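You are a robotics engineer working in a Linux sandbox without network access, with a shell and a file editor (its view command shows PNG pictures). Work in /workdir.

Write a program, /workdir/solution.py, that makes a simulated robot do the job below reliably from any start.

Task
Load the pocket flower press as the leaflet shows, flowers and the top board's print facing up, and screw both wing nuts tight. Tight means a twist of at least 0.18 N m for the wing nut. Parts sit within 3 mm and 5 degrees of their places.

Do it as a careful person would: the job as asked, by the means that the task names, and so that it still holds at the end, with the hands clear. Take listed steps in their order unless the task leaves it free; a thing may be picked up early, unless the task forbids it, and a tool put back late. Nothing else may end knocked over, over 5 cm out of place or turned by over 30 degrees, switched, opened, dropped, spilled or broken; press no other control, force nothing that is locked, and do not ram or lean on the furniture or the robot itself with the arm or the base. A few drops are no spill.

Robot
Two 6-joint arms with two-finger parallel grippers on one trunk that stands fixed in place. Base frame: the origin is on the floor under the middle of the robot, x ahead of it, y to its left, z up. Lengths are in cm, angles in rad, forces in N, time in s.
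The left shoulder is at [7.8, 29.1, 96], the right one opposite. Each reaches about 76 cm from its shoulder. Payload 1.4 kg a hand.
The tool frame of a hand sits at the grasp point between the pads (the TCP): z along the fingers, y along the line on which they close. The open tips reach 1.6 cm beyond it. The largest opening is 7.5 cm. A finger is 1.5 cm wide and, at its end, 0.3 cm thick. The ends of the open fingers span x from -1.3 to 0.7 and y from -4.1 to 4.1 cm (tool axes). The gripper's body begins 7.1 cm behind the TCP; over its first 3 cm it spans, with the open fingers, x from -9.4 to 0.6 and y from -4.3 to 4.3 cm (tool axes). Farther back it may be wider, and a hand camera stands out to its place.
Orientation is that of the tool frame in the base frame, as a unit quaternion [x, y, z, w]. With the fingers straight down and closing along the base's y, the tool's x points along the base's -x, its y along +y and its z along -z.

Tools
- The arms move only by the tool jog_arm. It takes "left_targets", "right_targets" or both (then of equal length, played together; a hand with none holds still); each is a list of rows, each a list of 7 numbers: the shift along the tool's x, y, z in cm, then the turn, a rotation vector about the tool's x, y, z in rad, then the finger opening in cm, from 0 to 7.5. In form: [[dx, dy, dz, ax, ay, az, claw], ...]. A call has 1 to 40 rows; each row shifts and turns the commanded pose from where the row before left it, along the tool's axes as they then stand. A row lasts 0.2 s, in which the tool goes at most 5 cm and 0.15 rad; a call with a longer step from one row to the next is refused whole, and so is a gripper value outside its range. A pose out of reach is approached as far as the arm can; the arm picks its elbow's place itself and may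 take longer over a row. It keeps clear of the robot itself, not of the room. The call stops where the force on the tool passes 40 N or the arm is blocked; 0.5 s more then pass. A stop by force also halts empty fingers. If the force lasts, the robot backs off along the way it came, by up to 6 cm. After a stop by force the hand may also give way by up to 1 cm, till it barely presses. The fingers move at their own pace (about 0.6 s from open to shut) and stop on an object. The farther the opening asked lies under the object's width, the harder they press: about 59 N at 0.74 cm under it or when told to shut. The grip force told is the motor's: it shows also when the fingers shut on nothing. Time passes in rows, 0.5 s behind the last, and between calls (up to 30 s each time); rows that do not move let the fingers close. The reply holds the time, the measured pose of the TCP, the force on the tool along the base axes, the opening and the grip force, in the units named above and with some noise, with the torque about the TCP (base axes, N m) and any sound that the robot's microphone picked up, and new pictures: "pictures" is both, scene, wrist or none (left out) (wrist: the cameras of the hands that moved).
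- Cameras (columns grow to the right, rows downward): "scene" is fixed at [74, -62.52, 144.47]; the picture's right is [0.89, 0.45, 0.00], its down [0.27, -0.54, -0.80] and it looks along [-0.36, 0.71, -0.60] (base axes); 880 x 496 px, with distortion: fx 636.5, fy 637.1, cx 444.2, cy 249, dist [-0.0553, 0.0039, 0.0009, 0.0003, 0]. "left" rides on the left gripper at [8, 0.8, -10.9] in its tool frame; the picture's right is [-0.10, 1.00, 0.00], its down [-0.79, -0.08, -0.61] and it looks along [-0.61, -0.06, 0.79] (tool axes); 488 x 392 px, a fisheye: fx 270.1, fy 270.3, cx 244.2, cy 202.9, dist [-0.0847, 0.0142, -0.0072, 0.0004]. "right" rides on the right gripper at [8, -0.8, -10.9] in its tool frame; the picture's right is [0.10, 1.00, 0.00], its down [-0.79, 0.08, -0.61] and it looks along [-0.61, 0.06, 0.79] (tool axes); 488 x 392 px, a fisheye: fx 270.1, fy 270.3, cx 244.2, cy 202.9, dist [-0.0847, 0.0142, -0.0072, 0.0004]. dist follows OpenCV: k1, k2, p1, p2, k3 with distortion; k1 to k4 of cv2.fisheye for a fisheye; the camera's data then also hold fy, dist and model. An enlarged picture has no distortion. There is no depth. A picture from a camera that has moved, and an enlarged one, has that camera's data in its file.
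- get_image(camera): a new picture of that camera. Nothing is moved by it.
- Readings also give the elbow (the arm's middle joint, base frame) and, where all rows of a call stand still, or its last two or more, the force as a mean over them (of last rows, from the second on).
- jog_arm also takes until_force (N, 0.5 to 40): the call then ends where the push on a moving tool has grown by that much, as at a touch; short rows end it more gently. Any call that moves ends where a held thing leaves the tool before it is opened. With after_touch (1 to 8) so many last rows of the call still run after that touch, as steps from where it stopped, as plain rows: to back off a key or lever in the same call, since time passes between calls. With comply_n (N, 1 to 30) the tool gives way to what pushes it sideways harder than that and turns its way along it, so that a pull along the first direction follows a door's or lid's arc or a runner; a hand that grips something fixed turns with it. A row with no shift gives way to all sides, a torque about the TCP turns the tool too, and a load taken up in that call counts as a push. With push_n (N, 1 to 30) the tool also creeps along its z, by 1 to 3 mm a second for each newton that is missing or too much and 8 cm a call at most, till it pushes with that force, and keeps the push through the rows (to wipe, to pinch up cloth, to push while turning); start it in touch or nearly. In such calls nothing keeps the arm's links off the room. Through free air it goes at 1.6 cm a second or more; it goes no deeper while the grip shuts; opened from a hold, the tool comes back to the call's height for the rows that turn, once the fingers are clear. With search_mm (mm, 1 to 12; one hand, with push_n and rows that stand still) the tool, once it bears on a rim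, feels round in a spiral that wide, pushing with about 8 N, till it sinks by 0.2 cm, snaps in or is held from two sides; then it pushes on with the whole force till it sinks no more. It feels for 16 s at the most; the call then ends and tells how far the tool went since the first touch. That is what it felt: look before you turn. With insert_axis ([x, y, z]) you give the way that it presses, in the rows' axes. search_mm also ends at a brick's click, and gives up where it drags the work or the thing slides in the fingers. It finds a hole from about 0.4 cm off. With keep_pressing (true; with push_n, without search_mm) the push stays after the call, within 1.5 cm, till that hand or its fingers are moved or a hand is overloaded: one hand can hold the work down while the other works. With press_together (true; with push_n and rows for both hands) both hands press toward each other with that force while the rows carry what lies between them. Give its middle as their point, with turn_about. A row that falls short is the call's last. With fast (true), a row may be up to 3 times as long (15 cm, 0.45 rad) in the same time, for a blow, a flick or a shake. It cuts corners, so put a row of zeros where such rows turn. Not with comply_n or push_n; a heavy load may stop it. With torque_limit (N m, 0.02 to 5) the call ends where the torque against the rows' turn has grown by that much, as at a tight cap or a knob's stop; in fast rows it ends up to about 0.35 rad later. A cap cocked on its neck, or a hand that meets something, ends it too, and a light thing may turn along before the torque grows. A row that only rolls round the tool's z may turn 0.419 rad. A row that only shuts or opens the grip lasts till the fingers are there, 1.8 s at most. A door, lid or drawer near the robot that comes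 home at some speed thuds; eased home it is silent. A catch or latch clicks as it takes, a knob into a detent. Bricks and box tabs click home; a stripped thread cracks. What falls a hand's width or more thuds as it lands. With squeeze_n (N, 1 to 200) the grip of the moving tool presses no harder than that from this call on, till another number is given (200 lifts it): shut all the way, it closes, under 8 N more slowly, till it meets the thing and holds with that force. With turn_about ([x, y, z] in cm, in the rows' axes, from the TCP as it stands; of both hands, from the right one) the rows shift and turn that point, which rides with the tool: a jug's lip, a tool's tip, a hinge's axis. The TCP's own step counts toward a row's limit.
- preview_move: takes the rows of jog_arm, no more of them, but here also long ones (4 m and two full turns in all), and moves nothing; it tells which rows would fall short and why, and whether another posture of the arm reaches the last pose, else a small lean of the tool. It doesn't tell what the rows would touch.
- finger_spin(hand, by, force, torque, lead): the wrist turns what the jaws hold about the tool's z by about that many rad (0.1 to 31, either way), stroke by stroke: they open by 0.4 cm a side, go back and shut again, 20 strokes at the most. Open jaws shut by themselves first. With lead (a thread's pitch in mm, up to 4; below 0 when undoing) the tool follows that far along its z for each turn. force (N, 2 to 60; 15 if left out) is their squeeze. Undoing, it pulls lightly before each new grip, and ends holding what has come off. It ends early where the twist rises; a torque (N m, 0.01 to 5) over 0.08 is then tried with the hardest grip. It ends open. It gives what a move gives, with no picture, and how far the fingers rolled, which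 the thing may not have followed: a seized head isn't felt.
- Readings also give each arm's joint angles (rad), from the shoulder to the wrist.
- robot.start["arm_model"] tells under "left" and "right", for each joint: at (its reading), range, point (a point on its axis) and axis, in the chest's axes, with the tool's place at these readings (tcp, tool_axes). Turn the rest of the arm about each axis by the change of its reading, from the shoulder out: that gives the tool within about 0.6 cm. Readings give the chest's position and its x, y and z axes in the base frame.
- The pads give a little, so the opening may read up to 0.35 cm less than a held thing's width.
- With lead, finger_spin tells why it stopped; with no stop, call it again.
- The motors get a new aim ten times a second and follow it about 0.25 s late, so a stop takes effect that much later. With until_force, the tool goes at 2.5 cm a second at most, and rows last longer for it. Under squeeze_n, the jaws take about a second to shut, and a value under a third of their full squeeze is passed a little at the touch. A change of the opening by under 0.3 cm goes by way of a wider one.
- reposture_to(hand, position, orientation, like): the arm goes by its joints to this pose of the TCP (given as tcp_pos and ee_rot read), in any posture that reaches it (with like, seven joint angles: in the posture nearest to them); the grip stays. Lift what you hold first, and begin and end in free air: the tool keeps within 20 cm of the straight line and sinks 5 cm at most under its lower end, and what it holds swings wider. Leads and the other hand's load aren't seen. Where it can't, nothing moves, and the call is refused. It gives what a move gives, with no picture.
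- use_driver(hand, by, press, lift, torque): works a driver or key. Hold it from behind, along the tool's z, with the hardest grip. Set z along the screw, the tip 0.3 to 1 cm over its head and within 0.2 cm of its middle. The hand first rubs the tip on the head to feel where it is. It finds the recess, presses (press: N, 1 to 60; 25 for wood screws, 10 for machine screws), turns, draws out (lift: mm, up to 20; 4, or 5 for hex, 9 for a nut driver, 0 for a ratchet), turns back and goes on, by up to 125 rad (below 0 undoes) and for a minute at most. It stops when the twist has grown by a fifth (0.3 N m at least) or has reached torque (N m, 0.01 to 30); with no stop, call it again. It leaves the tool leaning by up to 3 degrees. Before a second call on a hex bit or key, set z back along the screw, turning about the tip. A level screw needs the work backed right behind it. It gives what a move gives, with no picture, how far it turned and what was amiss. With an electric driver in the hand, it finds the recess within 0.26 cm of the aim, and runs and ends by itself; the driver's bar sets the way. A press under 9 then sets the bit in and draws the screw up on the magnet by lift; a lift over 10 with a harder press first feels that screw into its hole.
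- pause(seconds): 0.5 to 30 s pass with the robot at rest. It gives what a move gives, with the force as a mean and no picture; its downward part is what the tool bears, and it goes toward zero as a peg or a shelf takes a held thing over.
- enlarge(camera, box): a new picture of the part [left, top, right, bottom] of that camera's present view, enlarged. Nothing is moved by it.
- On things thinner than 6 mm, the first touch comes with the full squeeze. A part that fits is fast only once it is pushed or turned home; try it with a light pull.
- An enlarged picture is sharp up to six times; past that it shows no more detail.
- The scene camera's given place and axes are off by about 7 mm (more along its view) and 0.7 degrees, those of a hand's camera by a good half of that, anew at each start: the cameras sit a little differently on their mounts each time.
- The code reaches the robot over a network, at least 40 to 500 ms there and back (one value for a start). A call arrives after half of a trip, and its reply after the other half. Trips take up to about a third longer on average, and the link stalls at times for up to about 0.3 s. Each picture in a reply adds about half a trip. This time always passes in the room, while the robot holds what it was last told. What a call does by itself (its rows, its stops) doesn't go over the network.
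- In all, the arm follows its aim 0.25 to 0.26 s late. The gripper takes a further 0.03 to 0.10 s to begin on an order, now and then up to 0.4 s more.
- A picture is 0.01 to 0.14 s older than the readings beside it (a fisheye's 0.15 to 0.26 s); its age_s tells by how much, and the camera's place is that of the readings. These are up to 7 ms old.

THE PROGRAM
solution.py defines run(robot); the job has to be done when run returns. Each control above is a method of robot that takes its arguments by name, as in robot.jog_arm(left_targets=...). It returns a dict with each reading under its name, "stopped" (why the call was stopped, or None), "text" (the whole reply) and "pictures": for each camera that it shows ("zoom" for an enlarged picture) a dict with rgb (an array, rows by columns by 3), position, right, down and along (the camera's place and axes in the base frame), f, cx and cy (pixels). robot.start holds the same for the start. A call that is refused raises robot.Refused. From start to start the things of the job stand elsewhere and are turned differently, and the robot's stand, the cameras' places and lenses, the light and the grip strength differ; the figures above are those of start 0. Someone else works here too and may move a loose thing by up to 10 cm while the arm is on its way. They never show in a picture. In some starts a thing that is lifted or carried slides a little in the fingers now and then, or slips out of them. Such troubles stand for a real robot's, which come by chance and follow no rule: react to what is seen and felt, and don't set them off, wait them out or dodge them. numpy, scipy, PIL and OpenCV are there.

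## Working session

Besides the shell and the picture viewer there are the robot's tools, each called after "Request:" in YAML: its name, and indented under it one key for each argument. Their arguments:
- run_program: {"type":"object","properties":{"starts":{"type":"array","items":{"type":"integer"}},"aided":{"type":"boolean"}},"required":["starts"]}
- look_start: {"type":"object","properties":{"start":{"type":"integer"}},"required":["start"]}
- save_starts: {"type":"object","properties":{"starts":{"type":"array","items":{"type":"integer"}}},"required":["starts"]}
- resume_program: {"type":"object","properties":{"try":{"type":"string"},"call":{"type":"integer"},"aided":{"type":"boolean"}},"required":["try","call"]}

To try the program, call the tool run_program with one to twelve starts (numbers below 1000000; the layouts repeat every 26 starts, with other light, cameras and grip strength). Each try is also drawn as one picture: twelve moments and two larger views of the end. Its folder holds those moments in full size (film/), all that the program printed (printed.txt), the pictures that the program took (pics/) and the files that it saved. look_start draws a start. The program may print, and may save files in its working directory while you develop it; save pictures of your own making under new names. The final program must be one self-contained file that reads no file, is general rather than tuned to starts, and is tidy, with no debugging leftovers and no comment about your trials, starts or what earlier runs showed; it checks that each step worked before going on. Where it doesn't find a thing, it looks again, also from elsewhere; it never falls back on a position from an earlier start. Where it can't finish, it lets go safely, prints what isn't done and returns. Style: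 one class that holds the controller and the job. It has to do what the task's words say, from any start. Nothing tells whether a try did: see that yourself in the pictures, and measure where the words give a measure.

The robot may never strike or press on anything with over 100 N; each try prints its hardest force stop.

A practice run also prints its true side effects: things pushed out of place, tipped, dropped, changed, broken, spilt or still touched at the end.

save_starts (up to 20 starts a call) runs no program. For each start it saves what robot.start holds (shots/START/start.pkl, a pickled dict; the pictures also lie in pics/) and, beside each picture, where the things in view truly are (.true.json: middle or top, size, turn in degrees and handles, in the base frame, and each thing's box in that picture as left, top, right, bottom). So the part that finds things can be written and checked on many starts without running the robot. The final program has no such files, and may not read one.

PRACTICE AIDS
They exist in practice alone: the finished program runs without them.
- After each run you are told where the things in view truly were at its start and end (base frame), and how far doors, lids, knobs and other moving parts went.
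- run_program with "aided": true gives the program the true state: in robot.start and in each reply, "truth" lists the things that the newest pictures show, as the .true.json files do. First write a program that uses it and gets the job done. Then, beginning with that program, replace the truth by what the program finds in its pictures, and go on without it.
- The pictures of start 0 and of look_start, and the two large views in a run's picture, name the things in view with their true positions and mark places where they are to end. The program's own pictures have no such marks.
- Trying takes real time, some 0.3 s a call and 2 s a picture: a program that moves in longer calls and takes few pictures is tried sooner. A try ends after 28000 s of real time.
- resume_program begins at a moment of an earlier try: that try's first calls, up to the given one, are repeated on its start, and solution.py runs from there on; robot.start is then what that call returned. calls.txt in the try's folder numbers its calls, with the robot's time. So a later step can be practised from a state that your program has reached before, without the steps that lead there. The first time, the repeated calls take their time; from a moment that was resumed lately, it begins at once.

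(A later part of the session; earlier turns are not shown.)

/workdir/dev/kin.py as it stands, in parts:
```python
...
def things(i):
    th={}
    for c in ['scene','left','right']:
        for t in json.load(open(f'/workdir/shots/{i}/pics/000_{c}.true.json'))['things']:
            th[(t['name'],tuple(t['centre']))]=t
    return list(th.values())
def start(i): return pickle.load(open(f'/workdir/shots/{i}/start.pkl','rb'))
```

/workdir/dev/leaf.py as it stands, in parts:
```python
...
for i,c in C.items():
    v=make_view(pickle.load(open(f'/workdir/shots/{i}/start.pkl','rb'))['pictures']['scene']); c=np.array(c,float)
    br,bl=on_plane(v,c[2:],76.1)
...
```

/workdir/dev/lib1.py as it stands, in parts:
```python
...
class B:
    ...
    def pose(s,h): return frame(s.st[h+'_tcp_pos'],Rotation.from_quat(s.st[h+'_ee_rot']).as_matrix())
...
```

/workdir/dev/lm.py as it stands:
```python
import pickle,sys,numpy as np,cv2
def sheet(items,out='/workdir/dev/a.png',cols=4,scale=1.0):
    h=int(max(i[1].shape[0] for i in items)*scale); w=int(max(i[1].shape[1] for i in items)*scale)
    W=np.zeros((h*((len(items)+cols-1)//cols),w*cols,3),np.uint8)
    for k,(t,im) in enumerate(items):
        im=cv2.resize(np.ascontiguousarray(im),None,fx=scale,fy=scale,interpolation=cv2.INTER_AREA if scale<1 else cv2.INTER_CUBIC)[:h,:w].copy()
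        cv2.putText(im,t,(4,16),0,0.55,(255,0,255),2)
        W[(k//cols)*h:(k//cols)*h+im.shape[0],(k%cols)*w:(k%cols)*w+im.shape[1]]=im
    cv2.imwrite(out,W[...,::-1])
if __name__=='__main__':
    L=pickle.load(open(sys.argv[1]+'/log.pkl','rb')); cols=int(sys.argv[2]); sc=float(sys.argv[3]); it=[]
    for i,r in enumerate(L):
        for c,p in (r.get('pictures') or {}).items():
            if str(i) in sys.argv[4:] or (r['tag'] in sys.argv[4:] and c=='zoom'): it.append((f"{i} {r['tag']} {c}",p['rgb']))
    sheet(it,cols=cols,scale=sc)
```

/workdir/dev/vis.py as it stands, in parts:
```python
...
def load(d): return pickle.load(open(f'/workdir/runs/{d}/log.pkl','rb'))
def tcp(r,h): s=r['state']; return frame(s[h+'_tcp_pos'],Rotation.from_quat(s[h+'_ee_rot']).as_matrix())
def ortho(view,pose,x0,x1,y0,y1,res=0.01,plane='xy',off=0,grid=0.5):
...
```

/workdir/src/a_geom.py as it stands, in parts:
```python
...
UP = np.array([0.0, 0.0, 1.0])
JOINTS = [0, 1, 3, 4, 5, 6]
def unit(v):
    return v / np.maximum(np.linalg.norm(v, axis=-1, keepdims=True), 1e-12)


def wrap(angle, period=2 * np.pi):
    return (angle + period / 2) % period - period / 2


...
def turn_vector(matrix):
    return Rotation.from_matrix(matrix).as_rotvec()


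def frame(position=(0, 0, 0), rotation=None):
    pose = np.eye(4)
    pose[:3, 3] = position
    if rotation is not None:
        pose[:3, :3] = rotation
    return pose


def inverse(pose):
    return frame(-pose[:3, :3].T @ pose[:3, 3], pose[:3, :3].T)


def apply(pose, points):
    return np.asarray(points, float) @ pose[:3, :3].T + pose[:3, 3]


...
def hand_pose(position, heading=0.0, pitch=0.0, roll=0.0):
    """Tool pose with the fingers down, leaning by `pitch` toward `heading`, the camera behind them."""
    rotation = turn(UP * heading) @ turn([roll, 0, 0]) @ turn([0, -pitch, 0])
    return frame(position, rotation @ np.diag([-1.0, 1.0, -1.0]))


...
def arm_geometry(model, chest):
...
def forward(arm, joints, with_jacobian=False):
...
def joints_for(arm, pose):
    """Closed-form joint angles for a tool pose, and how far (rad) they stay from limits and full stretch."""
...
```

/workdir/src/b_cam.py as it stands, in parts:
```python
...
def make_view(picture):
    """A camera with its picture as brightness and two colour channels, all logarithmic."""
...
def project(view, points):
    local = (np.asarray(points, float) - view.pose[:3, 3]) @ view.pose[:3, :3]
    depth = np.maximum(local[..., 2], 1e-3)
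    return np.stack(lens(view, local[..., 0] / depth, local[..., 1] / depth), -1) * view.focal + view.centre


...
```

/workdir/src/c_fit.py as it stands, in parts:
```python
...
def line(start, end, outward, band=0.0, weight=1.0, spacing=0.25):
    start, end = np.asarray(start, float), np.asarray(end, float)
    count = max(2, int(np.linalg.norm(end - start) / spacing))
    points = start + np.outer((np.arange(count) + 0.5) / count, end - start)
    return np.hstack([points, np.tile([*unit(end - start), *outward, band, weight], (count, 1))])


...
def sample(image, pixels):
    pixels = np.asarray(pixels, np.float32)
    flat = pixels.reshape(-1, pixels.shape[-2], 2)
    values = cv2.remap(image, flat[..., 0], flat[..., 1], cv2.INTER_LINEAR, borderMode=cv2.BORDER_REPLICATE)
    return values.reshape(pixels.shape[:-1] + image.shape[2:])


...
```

Request:
run_program:
  starts: [2,4]
  aided: true

```text
start 2: the program ran to its end; ended at 290 s after 295 calls; force stops 0; side effects: none; picture: runs/007_start2/film.png
truly, at the start (base frame, cm): pocket press base middle [43.1, 6.4, 78.9], turned -46.0 degrees; fern blotter middle [60.9, -2.6, 77.8], turned -42.0 degrees; vent card middle [49.5, 12.4, 77.8], turned -48.0 degrees; daisy blotter middle [35.5, 31.0, 77.8], turned -34.0 degrees; vent card middle [32.2, 2.6, 77.8], turned -46.0 degrees; top board middle [43.9, 37.9, 78.1], turned -49.0 degrees; thick washer middle [51.3, -12.6, 78.0], turned -58.0 degrees; thick washer middle [54.3, -17.3, 78.0], turned -58.0 degrees; wing nut middle [55.1, -10.2, 77.7], turned -58.0 degrees; wing nut middle [58.1, -15.0, 77.7], turned -58.0 degrees; paper cup middle [30.9, 49.4, 80.5], turned 135.0 degrees; drying rest middle [35.5, 31.0,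 76.8], turned -34.0 degrees; petal card middle [44.2, 51.2, 76.1], turned 133.0 degrees; drying rest middle [43.9, 37.9, 76.8], turned -49.0 degrees; waxed sheet middle [26.9, 24.0, 76.0], turned 135.0 degrees; ruled pad middle [3.3, 56.9, 76.2], turned 138.0 degrees
truly, at the end (base frame, cm): pocket press base middle [43.1, 6.4, 78.9], turned -46.0 degrees; fern blotter middle [60.9, -2.6, 77.8], turned -42.0 degrees; vent card middle [49.5, 12.4, 77.8], turned -48.0 degrees; daisy blotter middle [35.5, 31.0, 77.8], turned -34.0 degrees; vent card middle [32.2, 2.6, 77.8], turned -46.0 degrees; top board middle [43.9, 37.9, 78.1], turned -49.0 degrees; thick washer middle [51.3, -12.6, 78.0], turned -58.0 degrees; thick washer middle [54.3, -17.3, 78.0], turned -58.0 degrees; wing nut middle [55.1, -10.2, 77.7], turned -58.0 degrees; wing nut middle [58.1, -15.0, 77.7], turned -58.0 degrees; drying rest middle [49.5, 12.4, 76.8], turned -48.0 degrees; drying rest middle [32.2, 2.6, 76.8], turned -46.0 degrees; drying rest middle [60.9, -2.6, 76.8], turned -42.0 degrees; peg board middle [54.7, -13.8, 77.0], turned -58.0 degrees; waxed sheet middle [26.9, 24.0, 76.0], turned 135.0 degrees; drying rest middle [35.5, 31.0, 76.8], turned -34.0 degrees
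/workdir/runs/007_start2 True ['.link', 'solution.py', 'printed.txt', 'pics']

start 4: the program ran to its end; ended at 331 s after 295 calls; force stops 0; side effects: none; picture: runs/007_start4/film.png
truly, at the start (base frame, cm): pocket press base middle [40.5, 4.3, 78.9], turned -50.0 degrees; fern blotter middle [55.9, -8.5, 77.8], turned -29.0 degrees; vent card middle [46.7, 10.6, 77.8], turned -45.0 degrees; daisy blotter middle [32.4, 27.5, 77.8], turned -53.0 degrees; vent card middle [29.7, -1.6, 77.8], turned -69.0 degrees; top board middle [39.9, 35.5, 78.1], turned -47.0 degrees; thick washer middle [46.3, -18.5, 78.0], turned -56.0 degrees; thick washer middle [49.4, -23.2, 78.0], turned -56.0 degrees; wing nut middle [49.9, -16.1, 77.7], turned -56.0 degrees; wing nut middle [53.0, -20.7, 77.7], turned -56.0 degrees; waxed sheet middle [23.3, 20.5, 76.0], turned 135.0 degrees; drying rest middle [46.7, 10.6, 76.8], turned -45.0 degrees; drying rest middle [32.4, 27.5, 76.8], turned -53.0 degrees; peg board middle [49.6, -19.6, 77.0], turned -56.0 degrees; drying rest middle [39.9, 35.5, 76.8], turned -47.0 degrees; paper cup middle [27.4, 45.8, 80.5], turned 135.0 degrees
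truly, at the end (base frame, cm): pocket press base middle [40.5, 4.3, 78.9], turned -50.0 degrees; fern blotter middle [55.9, -8.5, 77.8], turned -29.0 degrees; vent card middle [46.7, 10.6, 77.8], turned -45.0 degrees; daisy blotter middle [32.4, 27.5, 77.8], turned -53.0 degrees; vent card middle [29.7, -1.6, 77.8], turned -69.0 degrees; top board middle [39.9, 35.5, 78.1], turned -47.0 degrees; thick washer middle [46.3, -18.5, 78.0], turned -56.0 degrees; thick washer middle [49.4, -23.2, 78.0], turned -56.0 degrees; wing nut middle [49.9, -16.1, 77.7], turned -56.0 degrees; wing nut middle [53.0, -20.7, 77.7], turned -56.0 degrees; drying rest middle [46.7, 10.6, 76.8], turned -45.0 degrees; drying rest middle [29.7, -1.6, 76.8], turned -69.0 degrees; drying rest middle [55.9, -8.5, 76.8], turned -29.0 degrees; waxed sheet middle [23.3, 20.5, 76.0], turned 135.0 degrees; peg board middle [49.6, -19.6, 77.0], turned -56.0 degrees; press leaflet middle [69.3, 14.4, 88.4], turned -29.0 degrees
/workdir/runs/007_start4 True ['.link', 'solution.py', 'printed.txt', 'pics']
```

```bash
cd /workdir/dev; python -c "import matplotlib; print(matplotlib.__version__)"; cat > t7.py <<'E'
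from vis import *
def readq(A,st,h):
    q=np.array(st[h+'_joint angles'])[JOINTS]; T,J=forward(A,q,True); M=frame(st[h+'_tcp_pos'],Rotation.from_quat(st[h+'_ee_rot']).as_matrix())
    w=np.r_[[1/.012]*3,[1/.0012]*3]; e=np.r_[M[:3,3]-T[:3,3],turn_vector(M[:3,:3]@T[:3,:3].T)]
    return q+np.linalg.lstsq(np.vstack([J*w[:,None],np.eye(6)/.0006]),np.r_[e*w,np.zeros(6)],rcond=None)[0]
if __name__=='__main__':
  img=np.full((960,1500,3),255,np.uint8)
  cols=[(0,0,255),(0,150,0),(255,0,0),(0,180,220),(200,0,200),(120,120,120)]
  for k,d in enumerate(['007_start2','007_start4']):
    L=load(d); s=L[0]; A=arm_geometry(s['arm_model']['left'],np.array(s['chest position']))
    R=L[3:]; Q=np.array([readq(A,r['state'],'left') for r in R]); C=np.array([joints_for(A,r['cmd']['left'])[0] for r in R])
    for j in range(6):
        y0=k*480+40+j*80
        cv2.line(img,(0,y0),(1500,y0),(220,220,220))
        for X,c in((C,(0,0,0)),(Q,cols[j])):
            P=np.c_[np.arange(len(X))*5,y0-(X[:,j]-C[0,j])*1000]
            cv2.polylines(img,[P.astype(np.int32)],False,c,1,cv2.LINE_AA)
    print(((C-Q)*1000)[[0,48,96,144,192,240,288,-1]].round(1))
  cv2.imwrite('a.png',img)
E
python t7.py
```

```text
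[[  3.4  22.6 -32.    7.6  -8.4   5.1]
 [  0.3   6.4  -2.    0.6  -6.5   0.1]
 [  0.8   1.3   5.4 -11.8  -0.8   1.7]
 [  0.    1.4   3.4  -4.7   0.5   0. ]
 [ -0.1   1.1   8.6 -14.6   0.7   0.4]
 [ -1.5   0.5   7.7 -12.1  -1.4   0.1]
 [  0.3   0.2   5.5  -6.2  -1.5   0.1]
 [ -0.3   0.7   4.7  -6.2  -1.7  -0.1]]
[[  1.4  12.6  -7.7 -10.8  -6.3  -0.7]
 [ -1.4   2.3  -4.4   0.8  -3.5  -1.3]
 [ -0.2  -8.1   1.    1.1  -1.3  -1.1]
 [ -1.7  -5.6   4.6  -4.8  -1.5  -1.4]
 [  1.1  -4.4   3.3   2.4  -0.8  -1.3]
 [ -0.6  -4.8   0.9  -1.1   0.7  -1.2]
 [  0.6  -4.    3.8  -1.5   0.6  -3.1]
 [  0.3  -3.6   2.1  -1.3   0.7  -3.1]]Traceback (most recent call last):
  File "<string>", line 1, in <module>
    import matplotlib; print(matplotlib.__version__)
    ^^^^^^^^^^^^^^^^^
ModuleNotFoundError: No module named 'matplotlib'
```

View /workdir/dev/a.png

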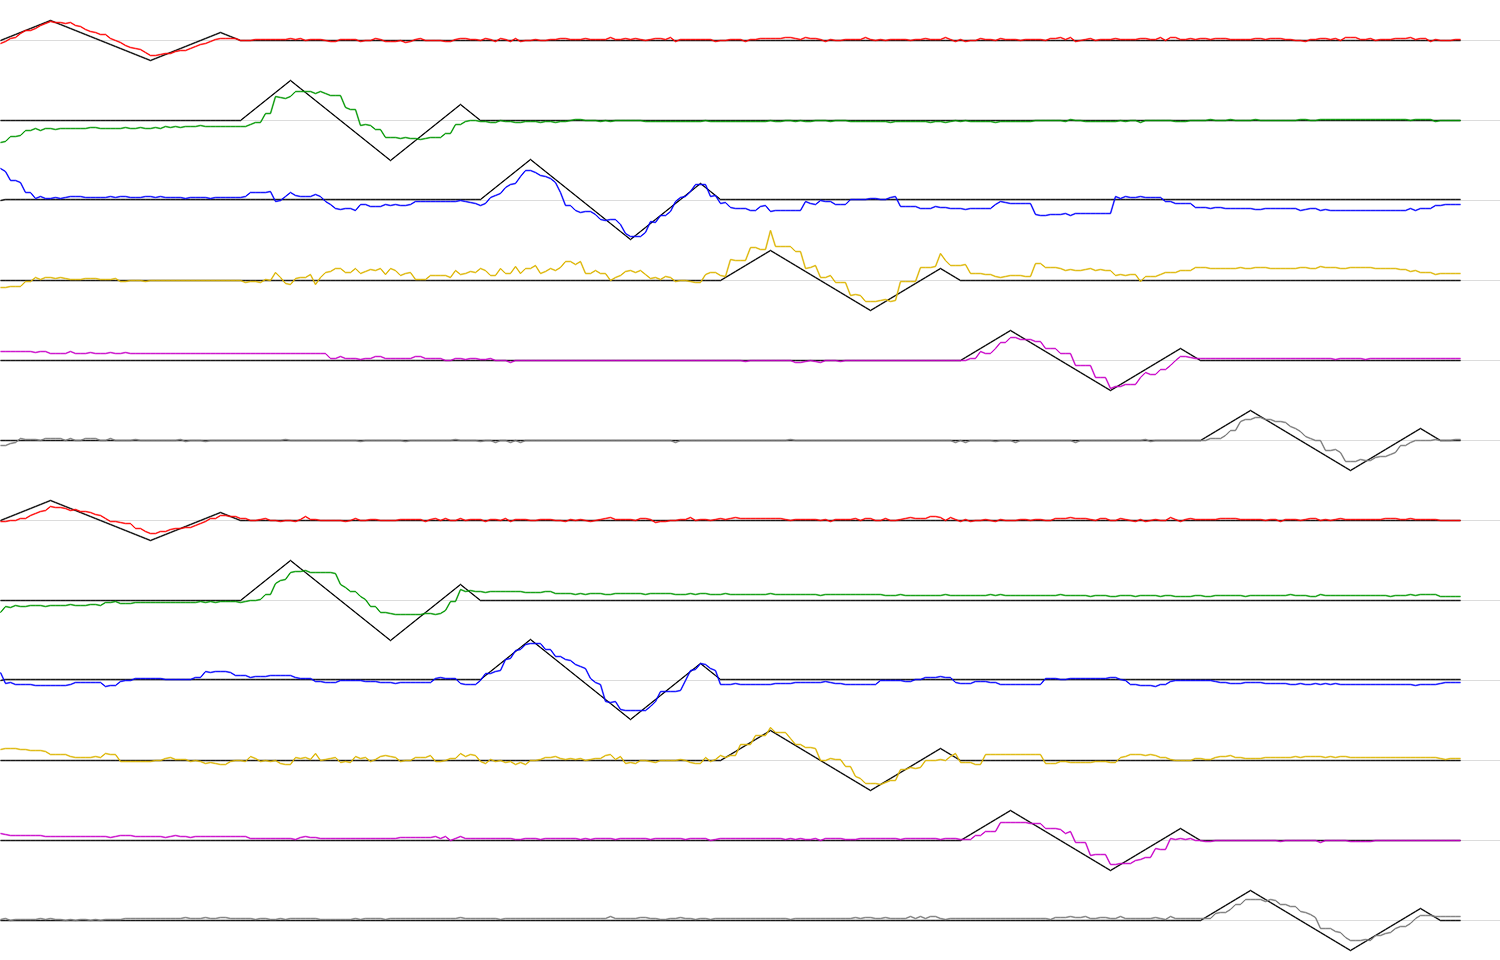

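```bash
cd /workdir/dev; cat > t8.py <<'E'
from t7 import *
img=np.full((1000,1500,3),255,np.uint8)
cols=[(0,0,255),(0,150,0),(255,0,0),(0,180,220),(200,0,200),(120,120,120)]
for k,d in enumerate(['007_start2','007_start4']):
    L=load(d); s=L[0]; A=arm_geometry(s['arm_model']['left'],np.array(s['chest position']))
    R=L[3:]; T0=R[0]['cmd']['left']; rad=unit((T0[:3,3]-A.points[0])*[1,1,0]); B=np.array([rad,np.cross(UP,rad),UP])
    f=lambda T:np.r_[B@(T[:3,3]-T0[:3,3])*10,(B@turn_vector(T[:3,:3]@T0[:3,:3].T))[1]*200]
    Q=np.array([f(tcp(r,'left')) for r in R]); C=np.array([f(r['cmd']['left']) for r in R]); F=np.array([B@r['state']['left_ft_force'] for r in R])
    print(joints_for(A,T0), np.diff([r['clock'] for r in R])[:20])
    for j in range(4):
        y0=k*500+60+j*120
        cv2.line(img,(0,y0),(1500,y0),(220,220,220))
        for X,c in((C,(0,0,0)),(Q,cols[j]))+(((F,(0,200,200)),) if j<3 else ()):
            P=np.c_[np.arange(len(X))*5,y0-X[:,j]*4]
            cv2.polylines(img,[P.astype(np.int32)],False,c,1,cv2.LINE_AA)
cv2.imwrite('a.png',img)
E
python t8.py
```

```text
(array([ 0.58,  0.83,  1.08,  1.16,  1.56, -0.22]), np.float64(0.3726750201408324)) [0.9 0.9 1.  0.9 0.9 0.9 1.  0.9 0.9 0.9 0.9 0.9 1.  0.9 0.9 0.9 1.  1.  0.9 1.1]
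(array([ 0.66,  0.79,  1.16,  1.13,  1.56, -0.22]), np.float64(0.4079353380600297)) [1.1 1.  1.1 1.1 1.1 1.  1.1 1.1 1.  1.1 1.  1.1 1.1 1.2 1.  1.1 1.1 1.1 1.1 1.1]
```

View /workdir/dev/a.png

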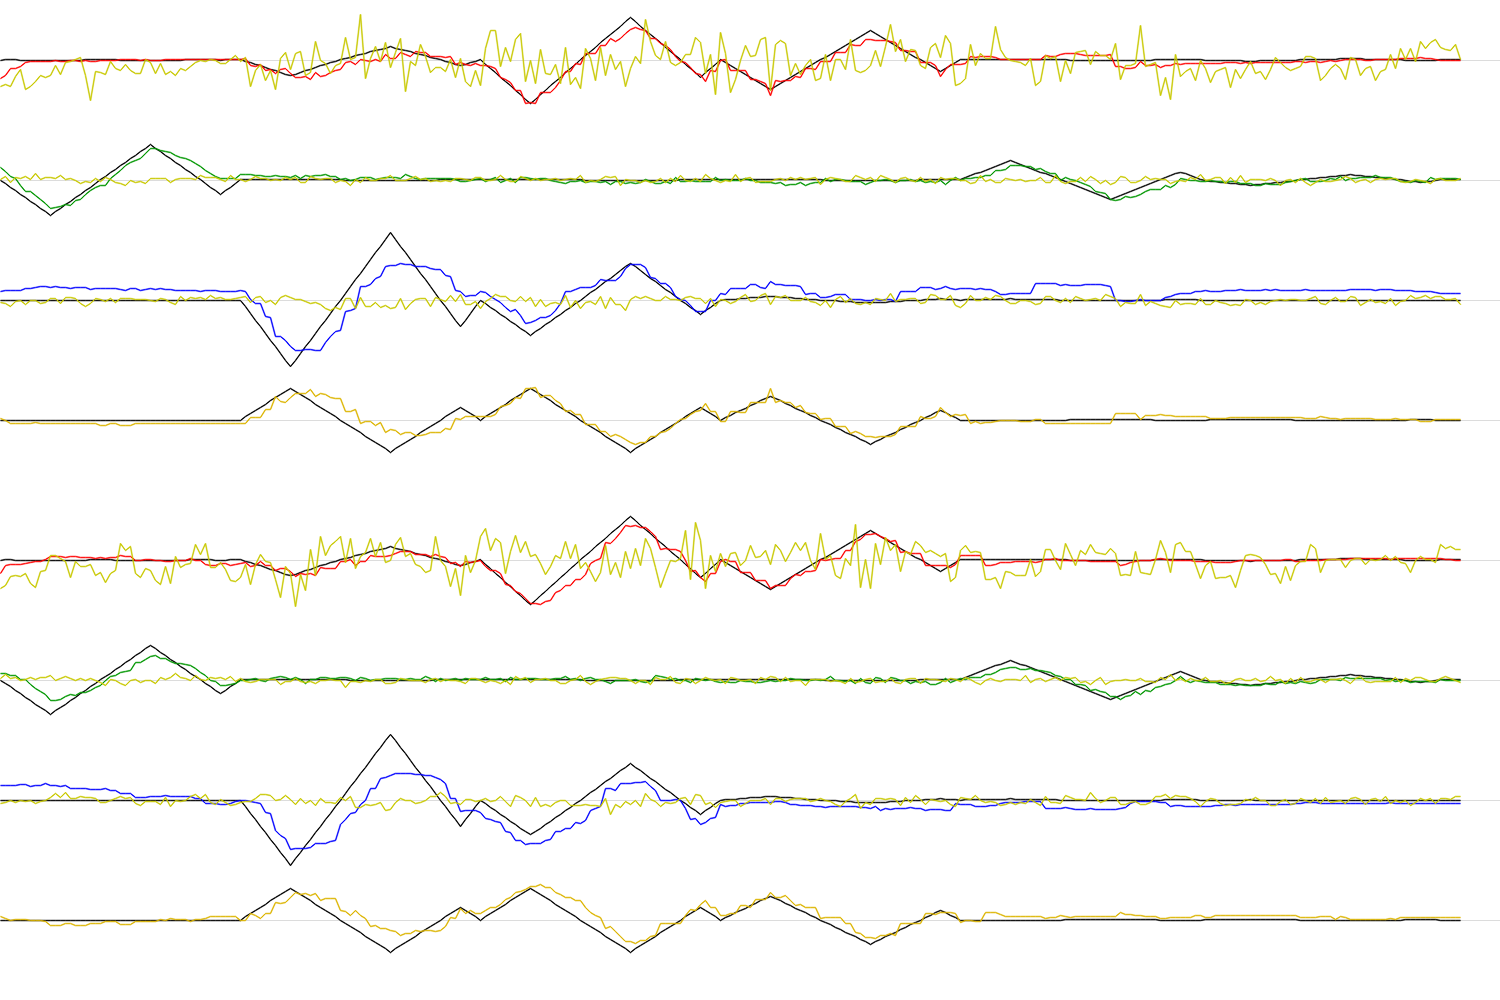

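```bash
cd /workdir/dev; cat lm.py; cat > t9.py <<'E'
from vis import *
ims=[]
for i in range(26):
    s=pickle.load(open(f'/workdir/shots/{i}/start.pkl','rb')); v=make_view(s['pictures']['scene'])
    a,b=np.meshgrid(np.arange(70,-35,-0.3),np.arange(80,20,-0.3))
    P=np.dstack([b,a,a*0+78]); im=sample(v.rgb,project(v,P)).copy(); cv2.putText(im,str(i),(3,14),0,0.5,(255,255,0),2); ims.append(im)
ims+= [ims[0]*0]*4
cv2.imwrite('a.png',np.vstack([np.hstack(ims[k*5:k*5+5]) for k in range(6)])[...,::-1])
E
python t9.py
```

```text
import pickle,sys,numpy as np,cv2
def sheet(items,out='/workdir/dev/a.png',cols=4,scale=1.0):
    h=int(max(i[1].shape[0] for i in items)*scale); w=int(max(i[1].shape[1] for i in items)*scale)
    W=np.zeros((h*((len(items)+cols-1)//cols),w*cols,3),np.uint8)
    for k,(t,im) in enumerate(items):
        im=cv2.resize(np.ascontiguousarray(im),None,fx=scale,fy=scale,interpolation=cv2.INTER_AREA if scale<1 else cv2.INTER_CUBIC)[:h,:w].copy()
        cv2.putText(im,t,(4,16),0,0.55,(255,0,255),2)
        W[(k//cols)*h:(k//cols)*h+im.shape[0],(k%cols)*w:(k%cols)*w+im.shape[1]]=im
    cv2.imwrite(out,W[...,::-1])
if __name__=='__main__':
    L=pickle.load(open(sys.argv[1]+'/log.pkl','rb')); cols=int(sys.argv[2]); sc=float(sys.argv[3]); it=[]
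    for i,r in enumerate(L):
        for c,p in (r.get('pictures') or {}).items():
            if str(i) in sys.argv[4:] or (r['tag'] in sys.argv[4:] and c=='zoom'): it.append((f"{i} {r['tag']} {c}",p['rgb']))
    sheet(it,cols=cols,scale=sc)
```

View /workdir/dev/a.png

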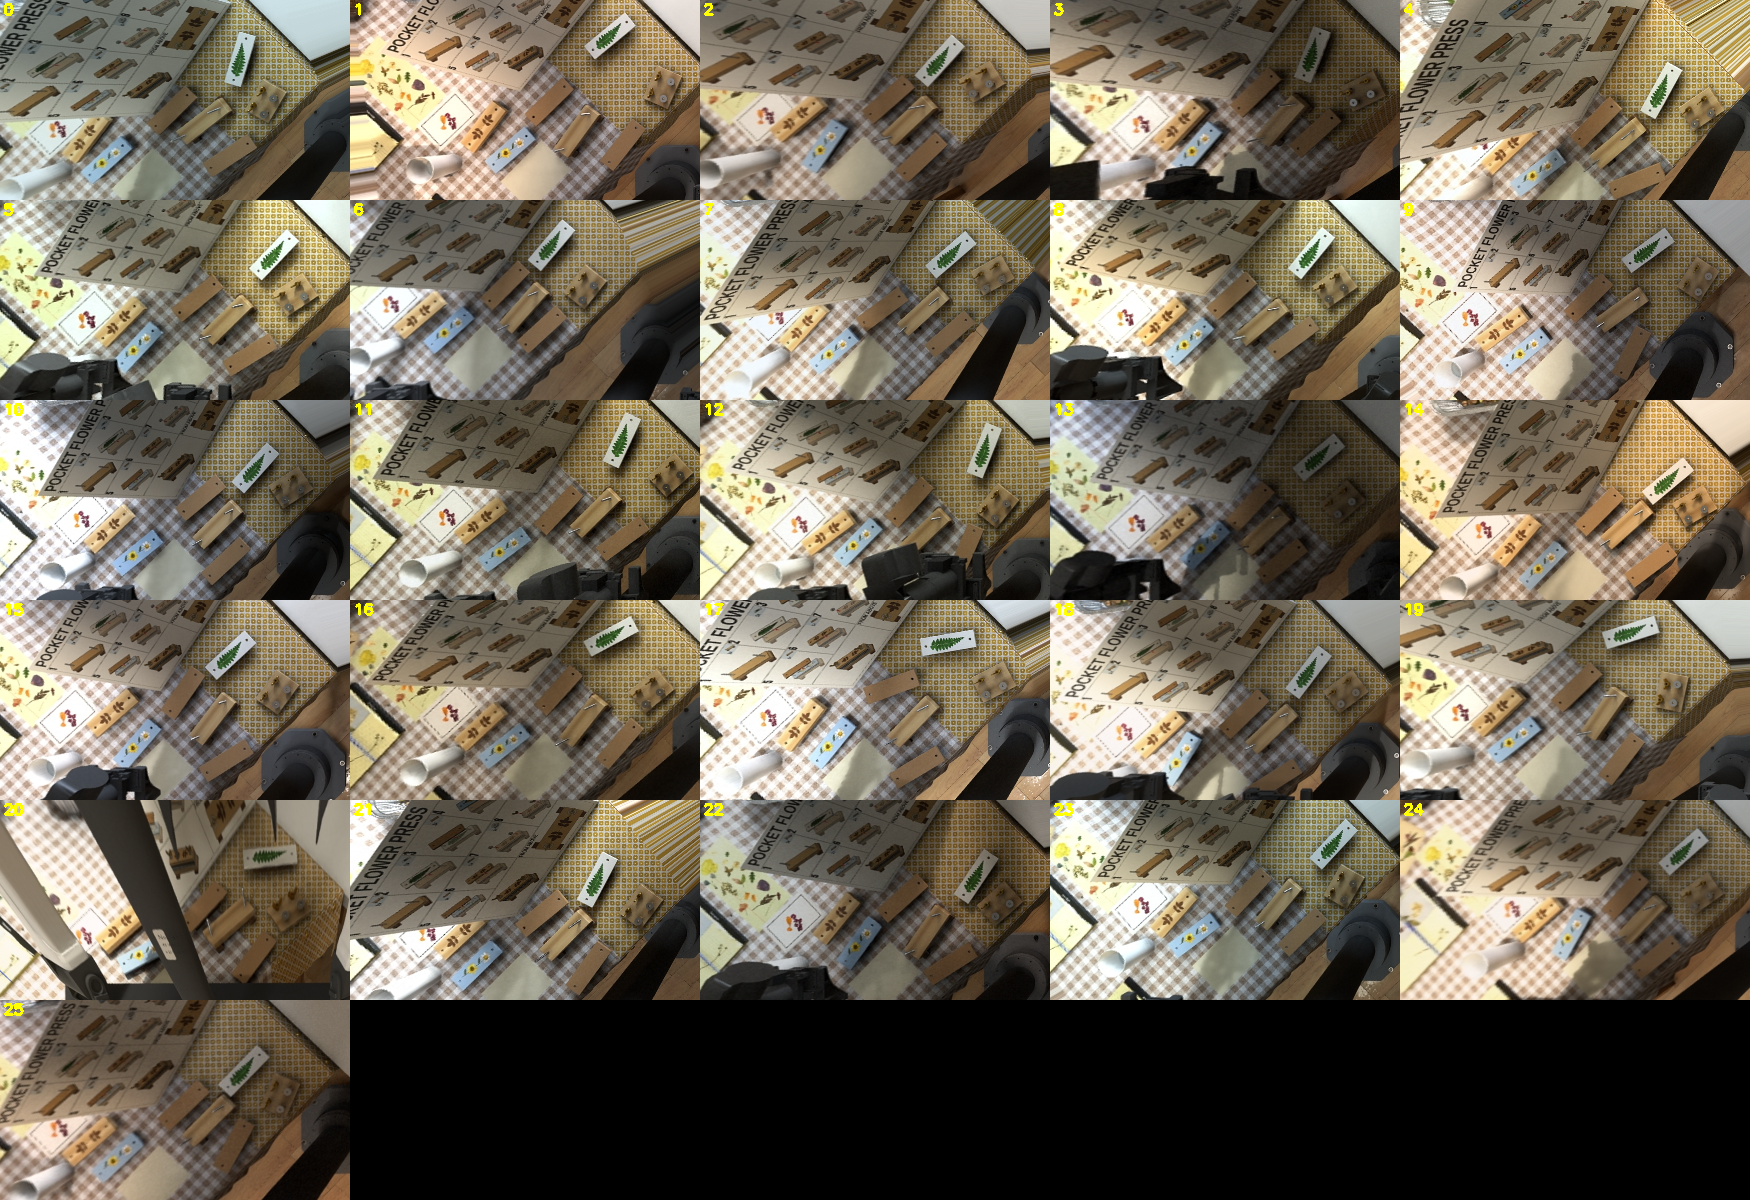

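```bash
cd /workdir/dev; cat kin.py | head -30; cat > t10.py <<'E'
from vis import *
from kin import things,start
D=np.radians
for i in range(26):
    s=start(i); T=things(i); f=[t for t in T if t['name']=='fern blotter'][0]; c=np.array(f['centre']); 
    out='%2d (%.0f,%.0f) %4.0f '%(i,c[0],c[1],(f['yaw']+90)%180-90)
    for h in('left','right'):
        A=arm_geometry(s['arm_model'][h],np.array(s['chest position'])); rad=c-A.points[0]; az=np.arctan2(rad[1],rad[0])
        hd=az+wrap(D(f['yaw'])-az,np.pi); out+=' | %s R%.0f off%4.0f:'%(h[0],np.hypot(*rad[:2]),np.degrees(hd-az))
        for off,roll,sl in((0,0,0),(3,0,0),(7,0,0),(7,12,0),(7,12,15)):
            sg=np.sign(hd-az); best=None
            for p in range(0,75,1):
                P=c-off*np.array([np.cos(hd),np.sin(hd),0]); H=hand_pose(P,hd-sg*D(sl),D(p),-sg*D(roll)); H=H@frame([0,0,-1.0])
                if joints_for(A,H)[1]>0.0: best=p;break
            out+=' %3s'%(best if best is not None else '-')
    print(out)
E
python t10.py
```

```text
import numpy as np, pickle, json
from scipy.spatial.transform import Rotation as Rot
def rodr(a,t):
    x,y,z=a; K=np.array([[0,-z,y],[z,0,-x],[-y,x,0]])
    return np.eye(3)+np.sin(t)*K+(1-np.cos(t))*K@K
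class Kin:
    def __init__(s,start,side):
        m=start['arm_model'][side]; k=[0,1,3,4,5,6]
        s.c=np.array(start['chest position'])
        s.at=np.array(m['at'])[k]; s.rng=np.array(m['range'])[k]; s.pt=np.array(m['point'])[k]+s.c
        s.ax=np.array(m['axis'])[k]; s.ax/=np.linalg.norm(s.ax,axis=1)[:,None]
        s.tcp=np.array(m['tcp'])+s.c; s.R=Rot.from_matrix(np.array(m['tool_axes']).T).as_matrix()
    def fk(s,q,jac=False):
        R=np.eye(3); t=np.zeros(3); P=[];A=[]
        for i in range(6):
            P.append(R@s.pt[i]+t); A.append(R@s.ax[i])
            r=rodr(s.ax[i],q[i]-s.at[i]); t=t+R@(s.pt[i]-r@s.pt[i]); R=R@r
        p=R@s.tcp+t; R=R@s.R
        if jac:
            A=np.array(A);P=np.array(P)
            return p,R,np.vstack([np.cross(A,p-P).T,A.T]),P
        return p,R
    def ik(s,p,R,q=None,margin=0.0):
        q=(s.at if q is None else q).copy()
        for i in range(80):
            pp,RR,J,_=s.fk(q,True)
            e=np.r_[p-pp,30*Rot.from_matrix(R@RR.T).as_rotvec()]
            if np.linalg.norm(e)<0.01: break
            J=J.copy();J[3:]*=30
            dq=np.linalg.solve(J.T@J+1.0*np.eye(6),J.T@e)
 0 (62,-3)  -16  | l R65 off  14:  40  32  23  20  23 | r R62 off -42:  40  34  25  13  15
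 1 (70,-7)  -51  | l R74 off -21:  70  58  47  42  43 | r R68 off -71:   -   -   -   -  60
 2 (61,-3)  -42  | l R64 off -11:  36  29  20  17  20 | r R61 off -69:   -   -   -  20  17
 3 (64,-9)  -21  | l R70 off  13:  53  45  35  32  34 | r R62 off -41:  38  32  24  12  14
 4 (56,-8)  -29  | l R63 off   9:  34  27  18  16  19 | r R54 off -52:  16   9   0   0   0
 5 (64,-13)  -43  | l R72 off  -6:  59  49  39  38  41 | r R60 off -59:  46  41  34   6  10
 6 (66,11)  -41  | l R63 off -23:  35  28  20  14  17 | r R72 off -75:   -   -   -   -   -
 7 (64,-5)  -49  | l R67 off -18:  46  38  29  25  27 | r R63 off -73:   -   -   -   -  28
 8 (64,-7)  -39  | l R69 off  -6:  48  40  31  29  32 | r R62 off -61:  61  59  56  18  18
 9 (64,-4)  -54  | l R68 off -24:  48  41  31  25  27 | r R64 off -78:   -   -   -   -   -
10 (60,-4)  -42  | l R64 off -10:  36  29  20  18  21 | r R60 off -68:  68   -   -   7  11
11 (67,-11)  -26  | l R73 off   8:  63  53  42  40  43 | r R64 off -43:  46  39  31  17  19
12 (66,-14)  -22  | l R74 off  15:  69  57  46  42  44 | r R62 off -37:  35  29  20  10  13
13 (63,-12)  -50  | l R71 off -14:  56  47  37  34  36 | r R60 off -68:  71   -   -   9  12
14 (56,-10)  -50  | l R64 off -11:  36  29  20  17  20 | r R54 off -72:  15   8   0   0   0
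15 (63,1)  -47  | l R64 off -20:  38  31  22  17  20 | r R65 off -76:   -   -   -   -  66
16 (68,-7)  -62  | l R72 off -31:  70  59  48  40  39 | r R66 off -82:   -   -   -   -   -
17 (67,-4)  -80  | l R70 off -51:   -   -  68  47  39 | r R66 off  77:   -   -   -   -   -
18 (59,-9)  -37  | l R66 off  -1:  39  32  23  23  27 | r R57 off -59:  28  22  13   0   0
19 (69,-1)  -71  | l R70 off -45:   -  66  57  41  36 | r R69 off  84:   -   -   -   -   -
20 (62,-10)  -85  | l R69 off -49:   -  67  59  40  34 | r R59 off  76:   -   -   -   3   9
21 (57,-5)  -28  | l R62 off   6:  31  24  15  14  17 | r R57 off -54:  26  20  11   0   0
22 (58,-12)  -34  | l R66 off   5:  42  34  25  24  28 | r R55 off -53:  17  10   1   0   0
23 (67,-14)  -43  | l R75 off  -8:  71  58  46  45  48 | r R63 off -58:  61  58  53  21  20
24 (63,-12)  -48  | l R71 off -12:  55  46  36  34  36 | r R60 off -66:  59  59   -   7  11
25 (60,-5)  -45  | l R64 off -12:  37  30  21  18  21 | r R60 off -70:   -   -   -   8  11
```

```bash
cd /workdir/dev; cat > t11.py <<'E'
from vis import *
it=[]
for d in ('006_start4','006_start21'):
    L=load(d)
    for r in L:
        if r['tag']=='hand':
            v=make_view(r['pictures']['zoom']); T=tcp(r,'left'); e=apply(inverse(T),v.pose[:3,3]); print(d,e)
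            F=T@frame([0,0,0],np.diag([1.,-1,-1]))
            if abs(e[1])>abs(e[0]): it.append((d,ortho(v,F,-16,16,-4,30,0.06,'xz',0,2)))
            else: it.append((d,ortho(v,F,-16,16,-4,30,0.06,'yz',0,2)))
sheet(it,cols=2)
E
python t11.py
```

```text
006_start4 [ -4.54 -81.4  -53.04]
006_start4 [-82.52   2.45 -51.56]
006_start21 [ -4.74 -76.61 -56.12]
006_start21 [-77.78   2.94 -54.43]
```

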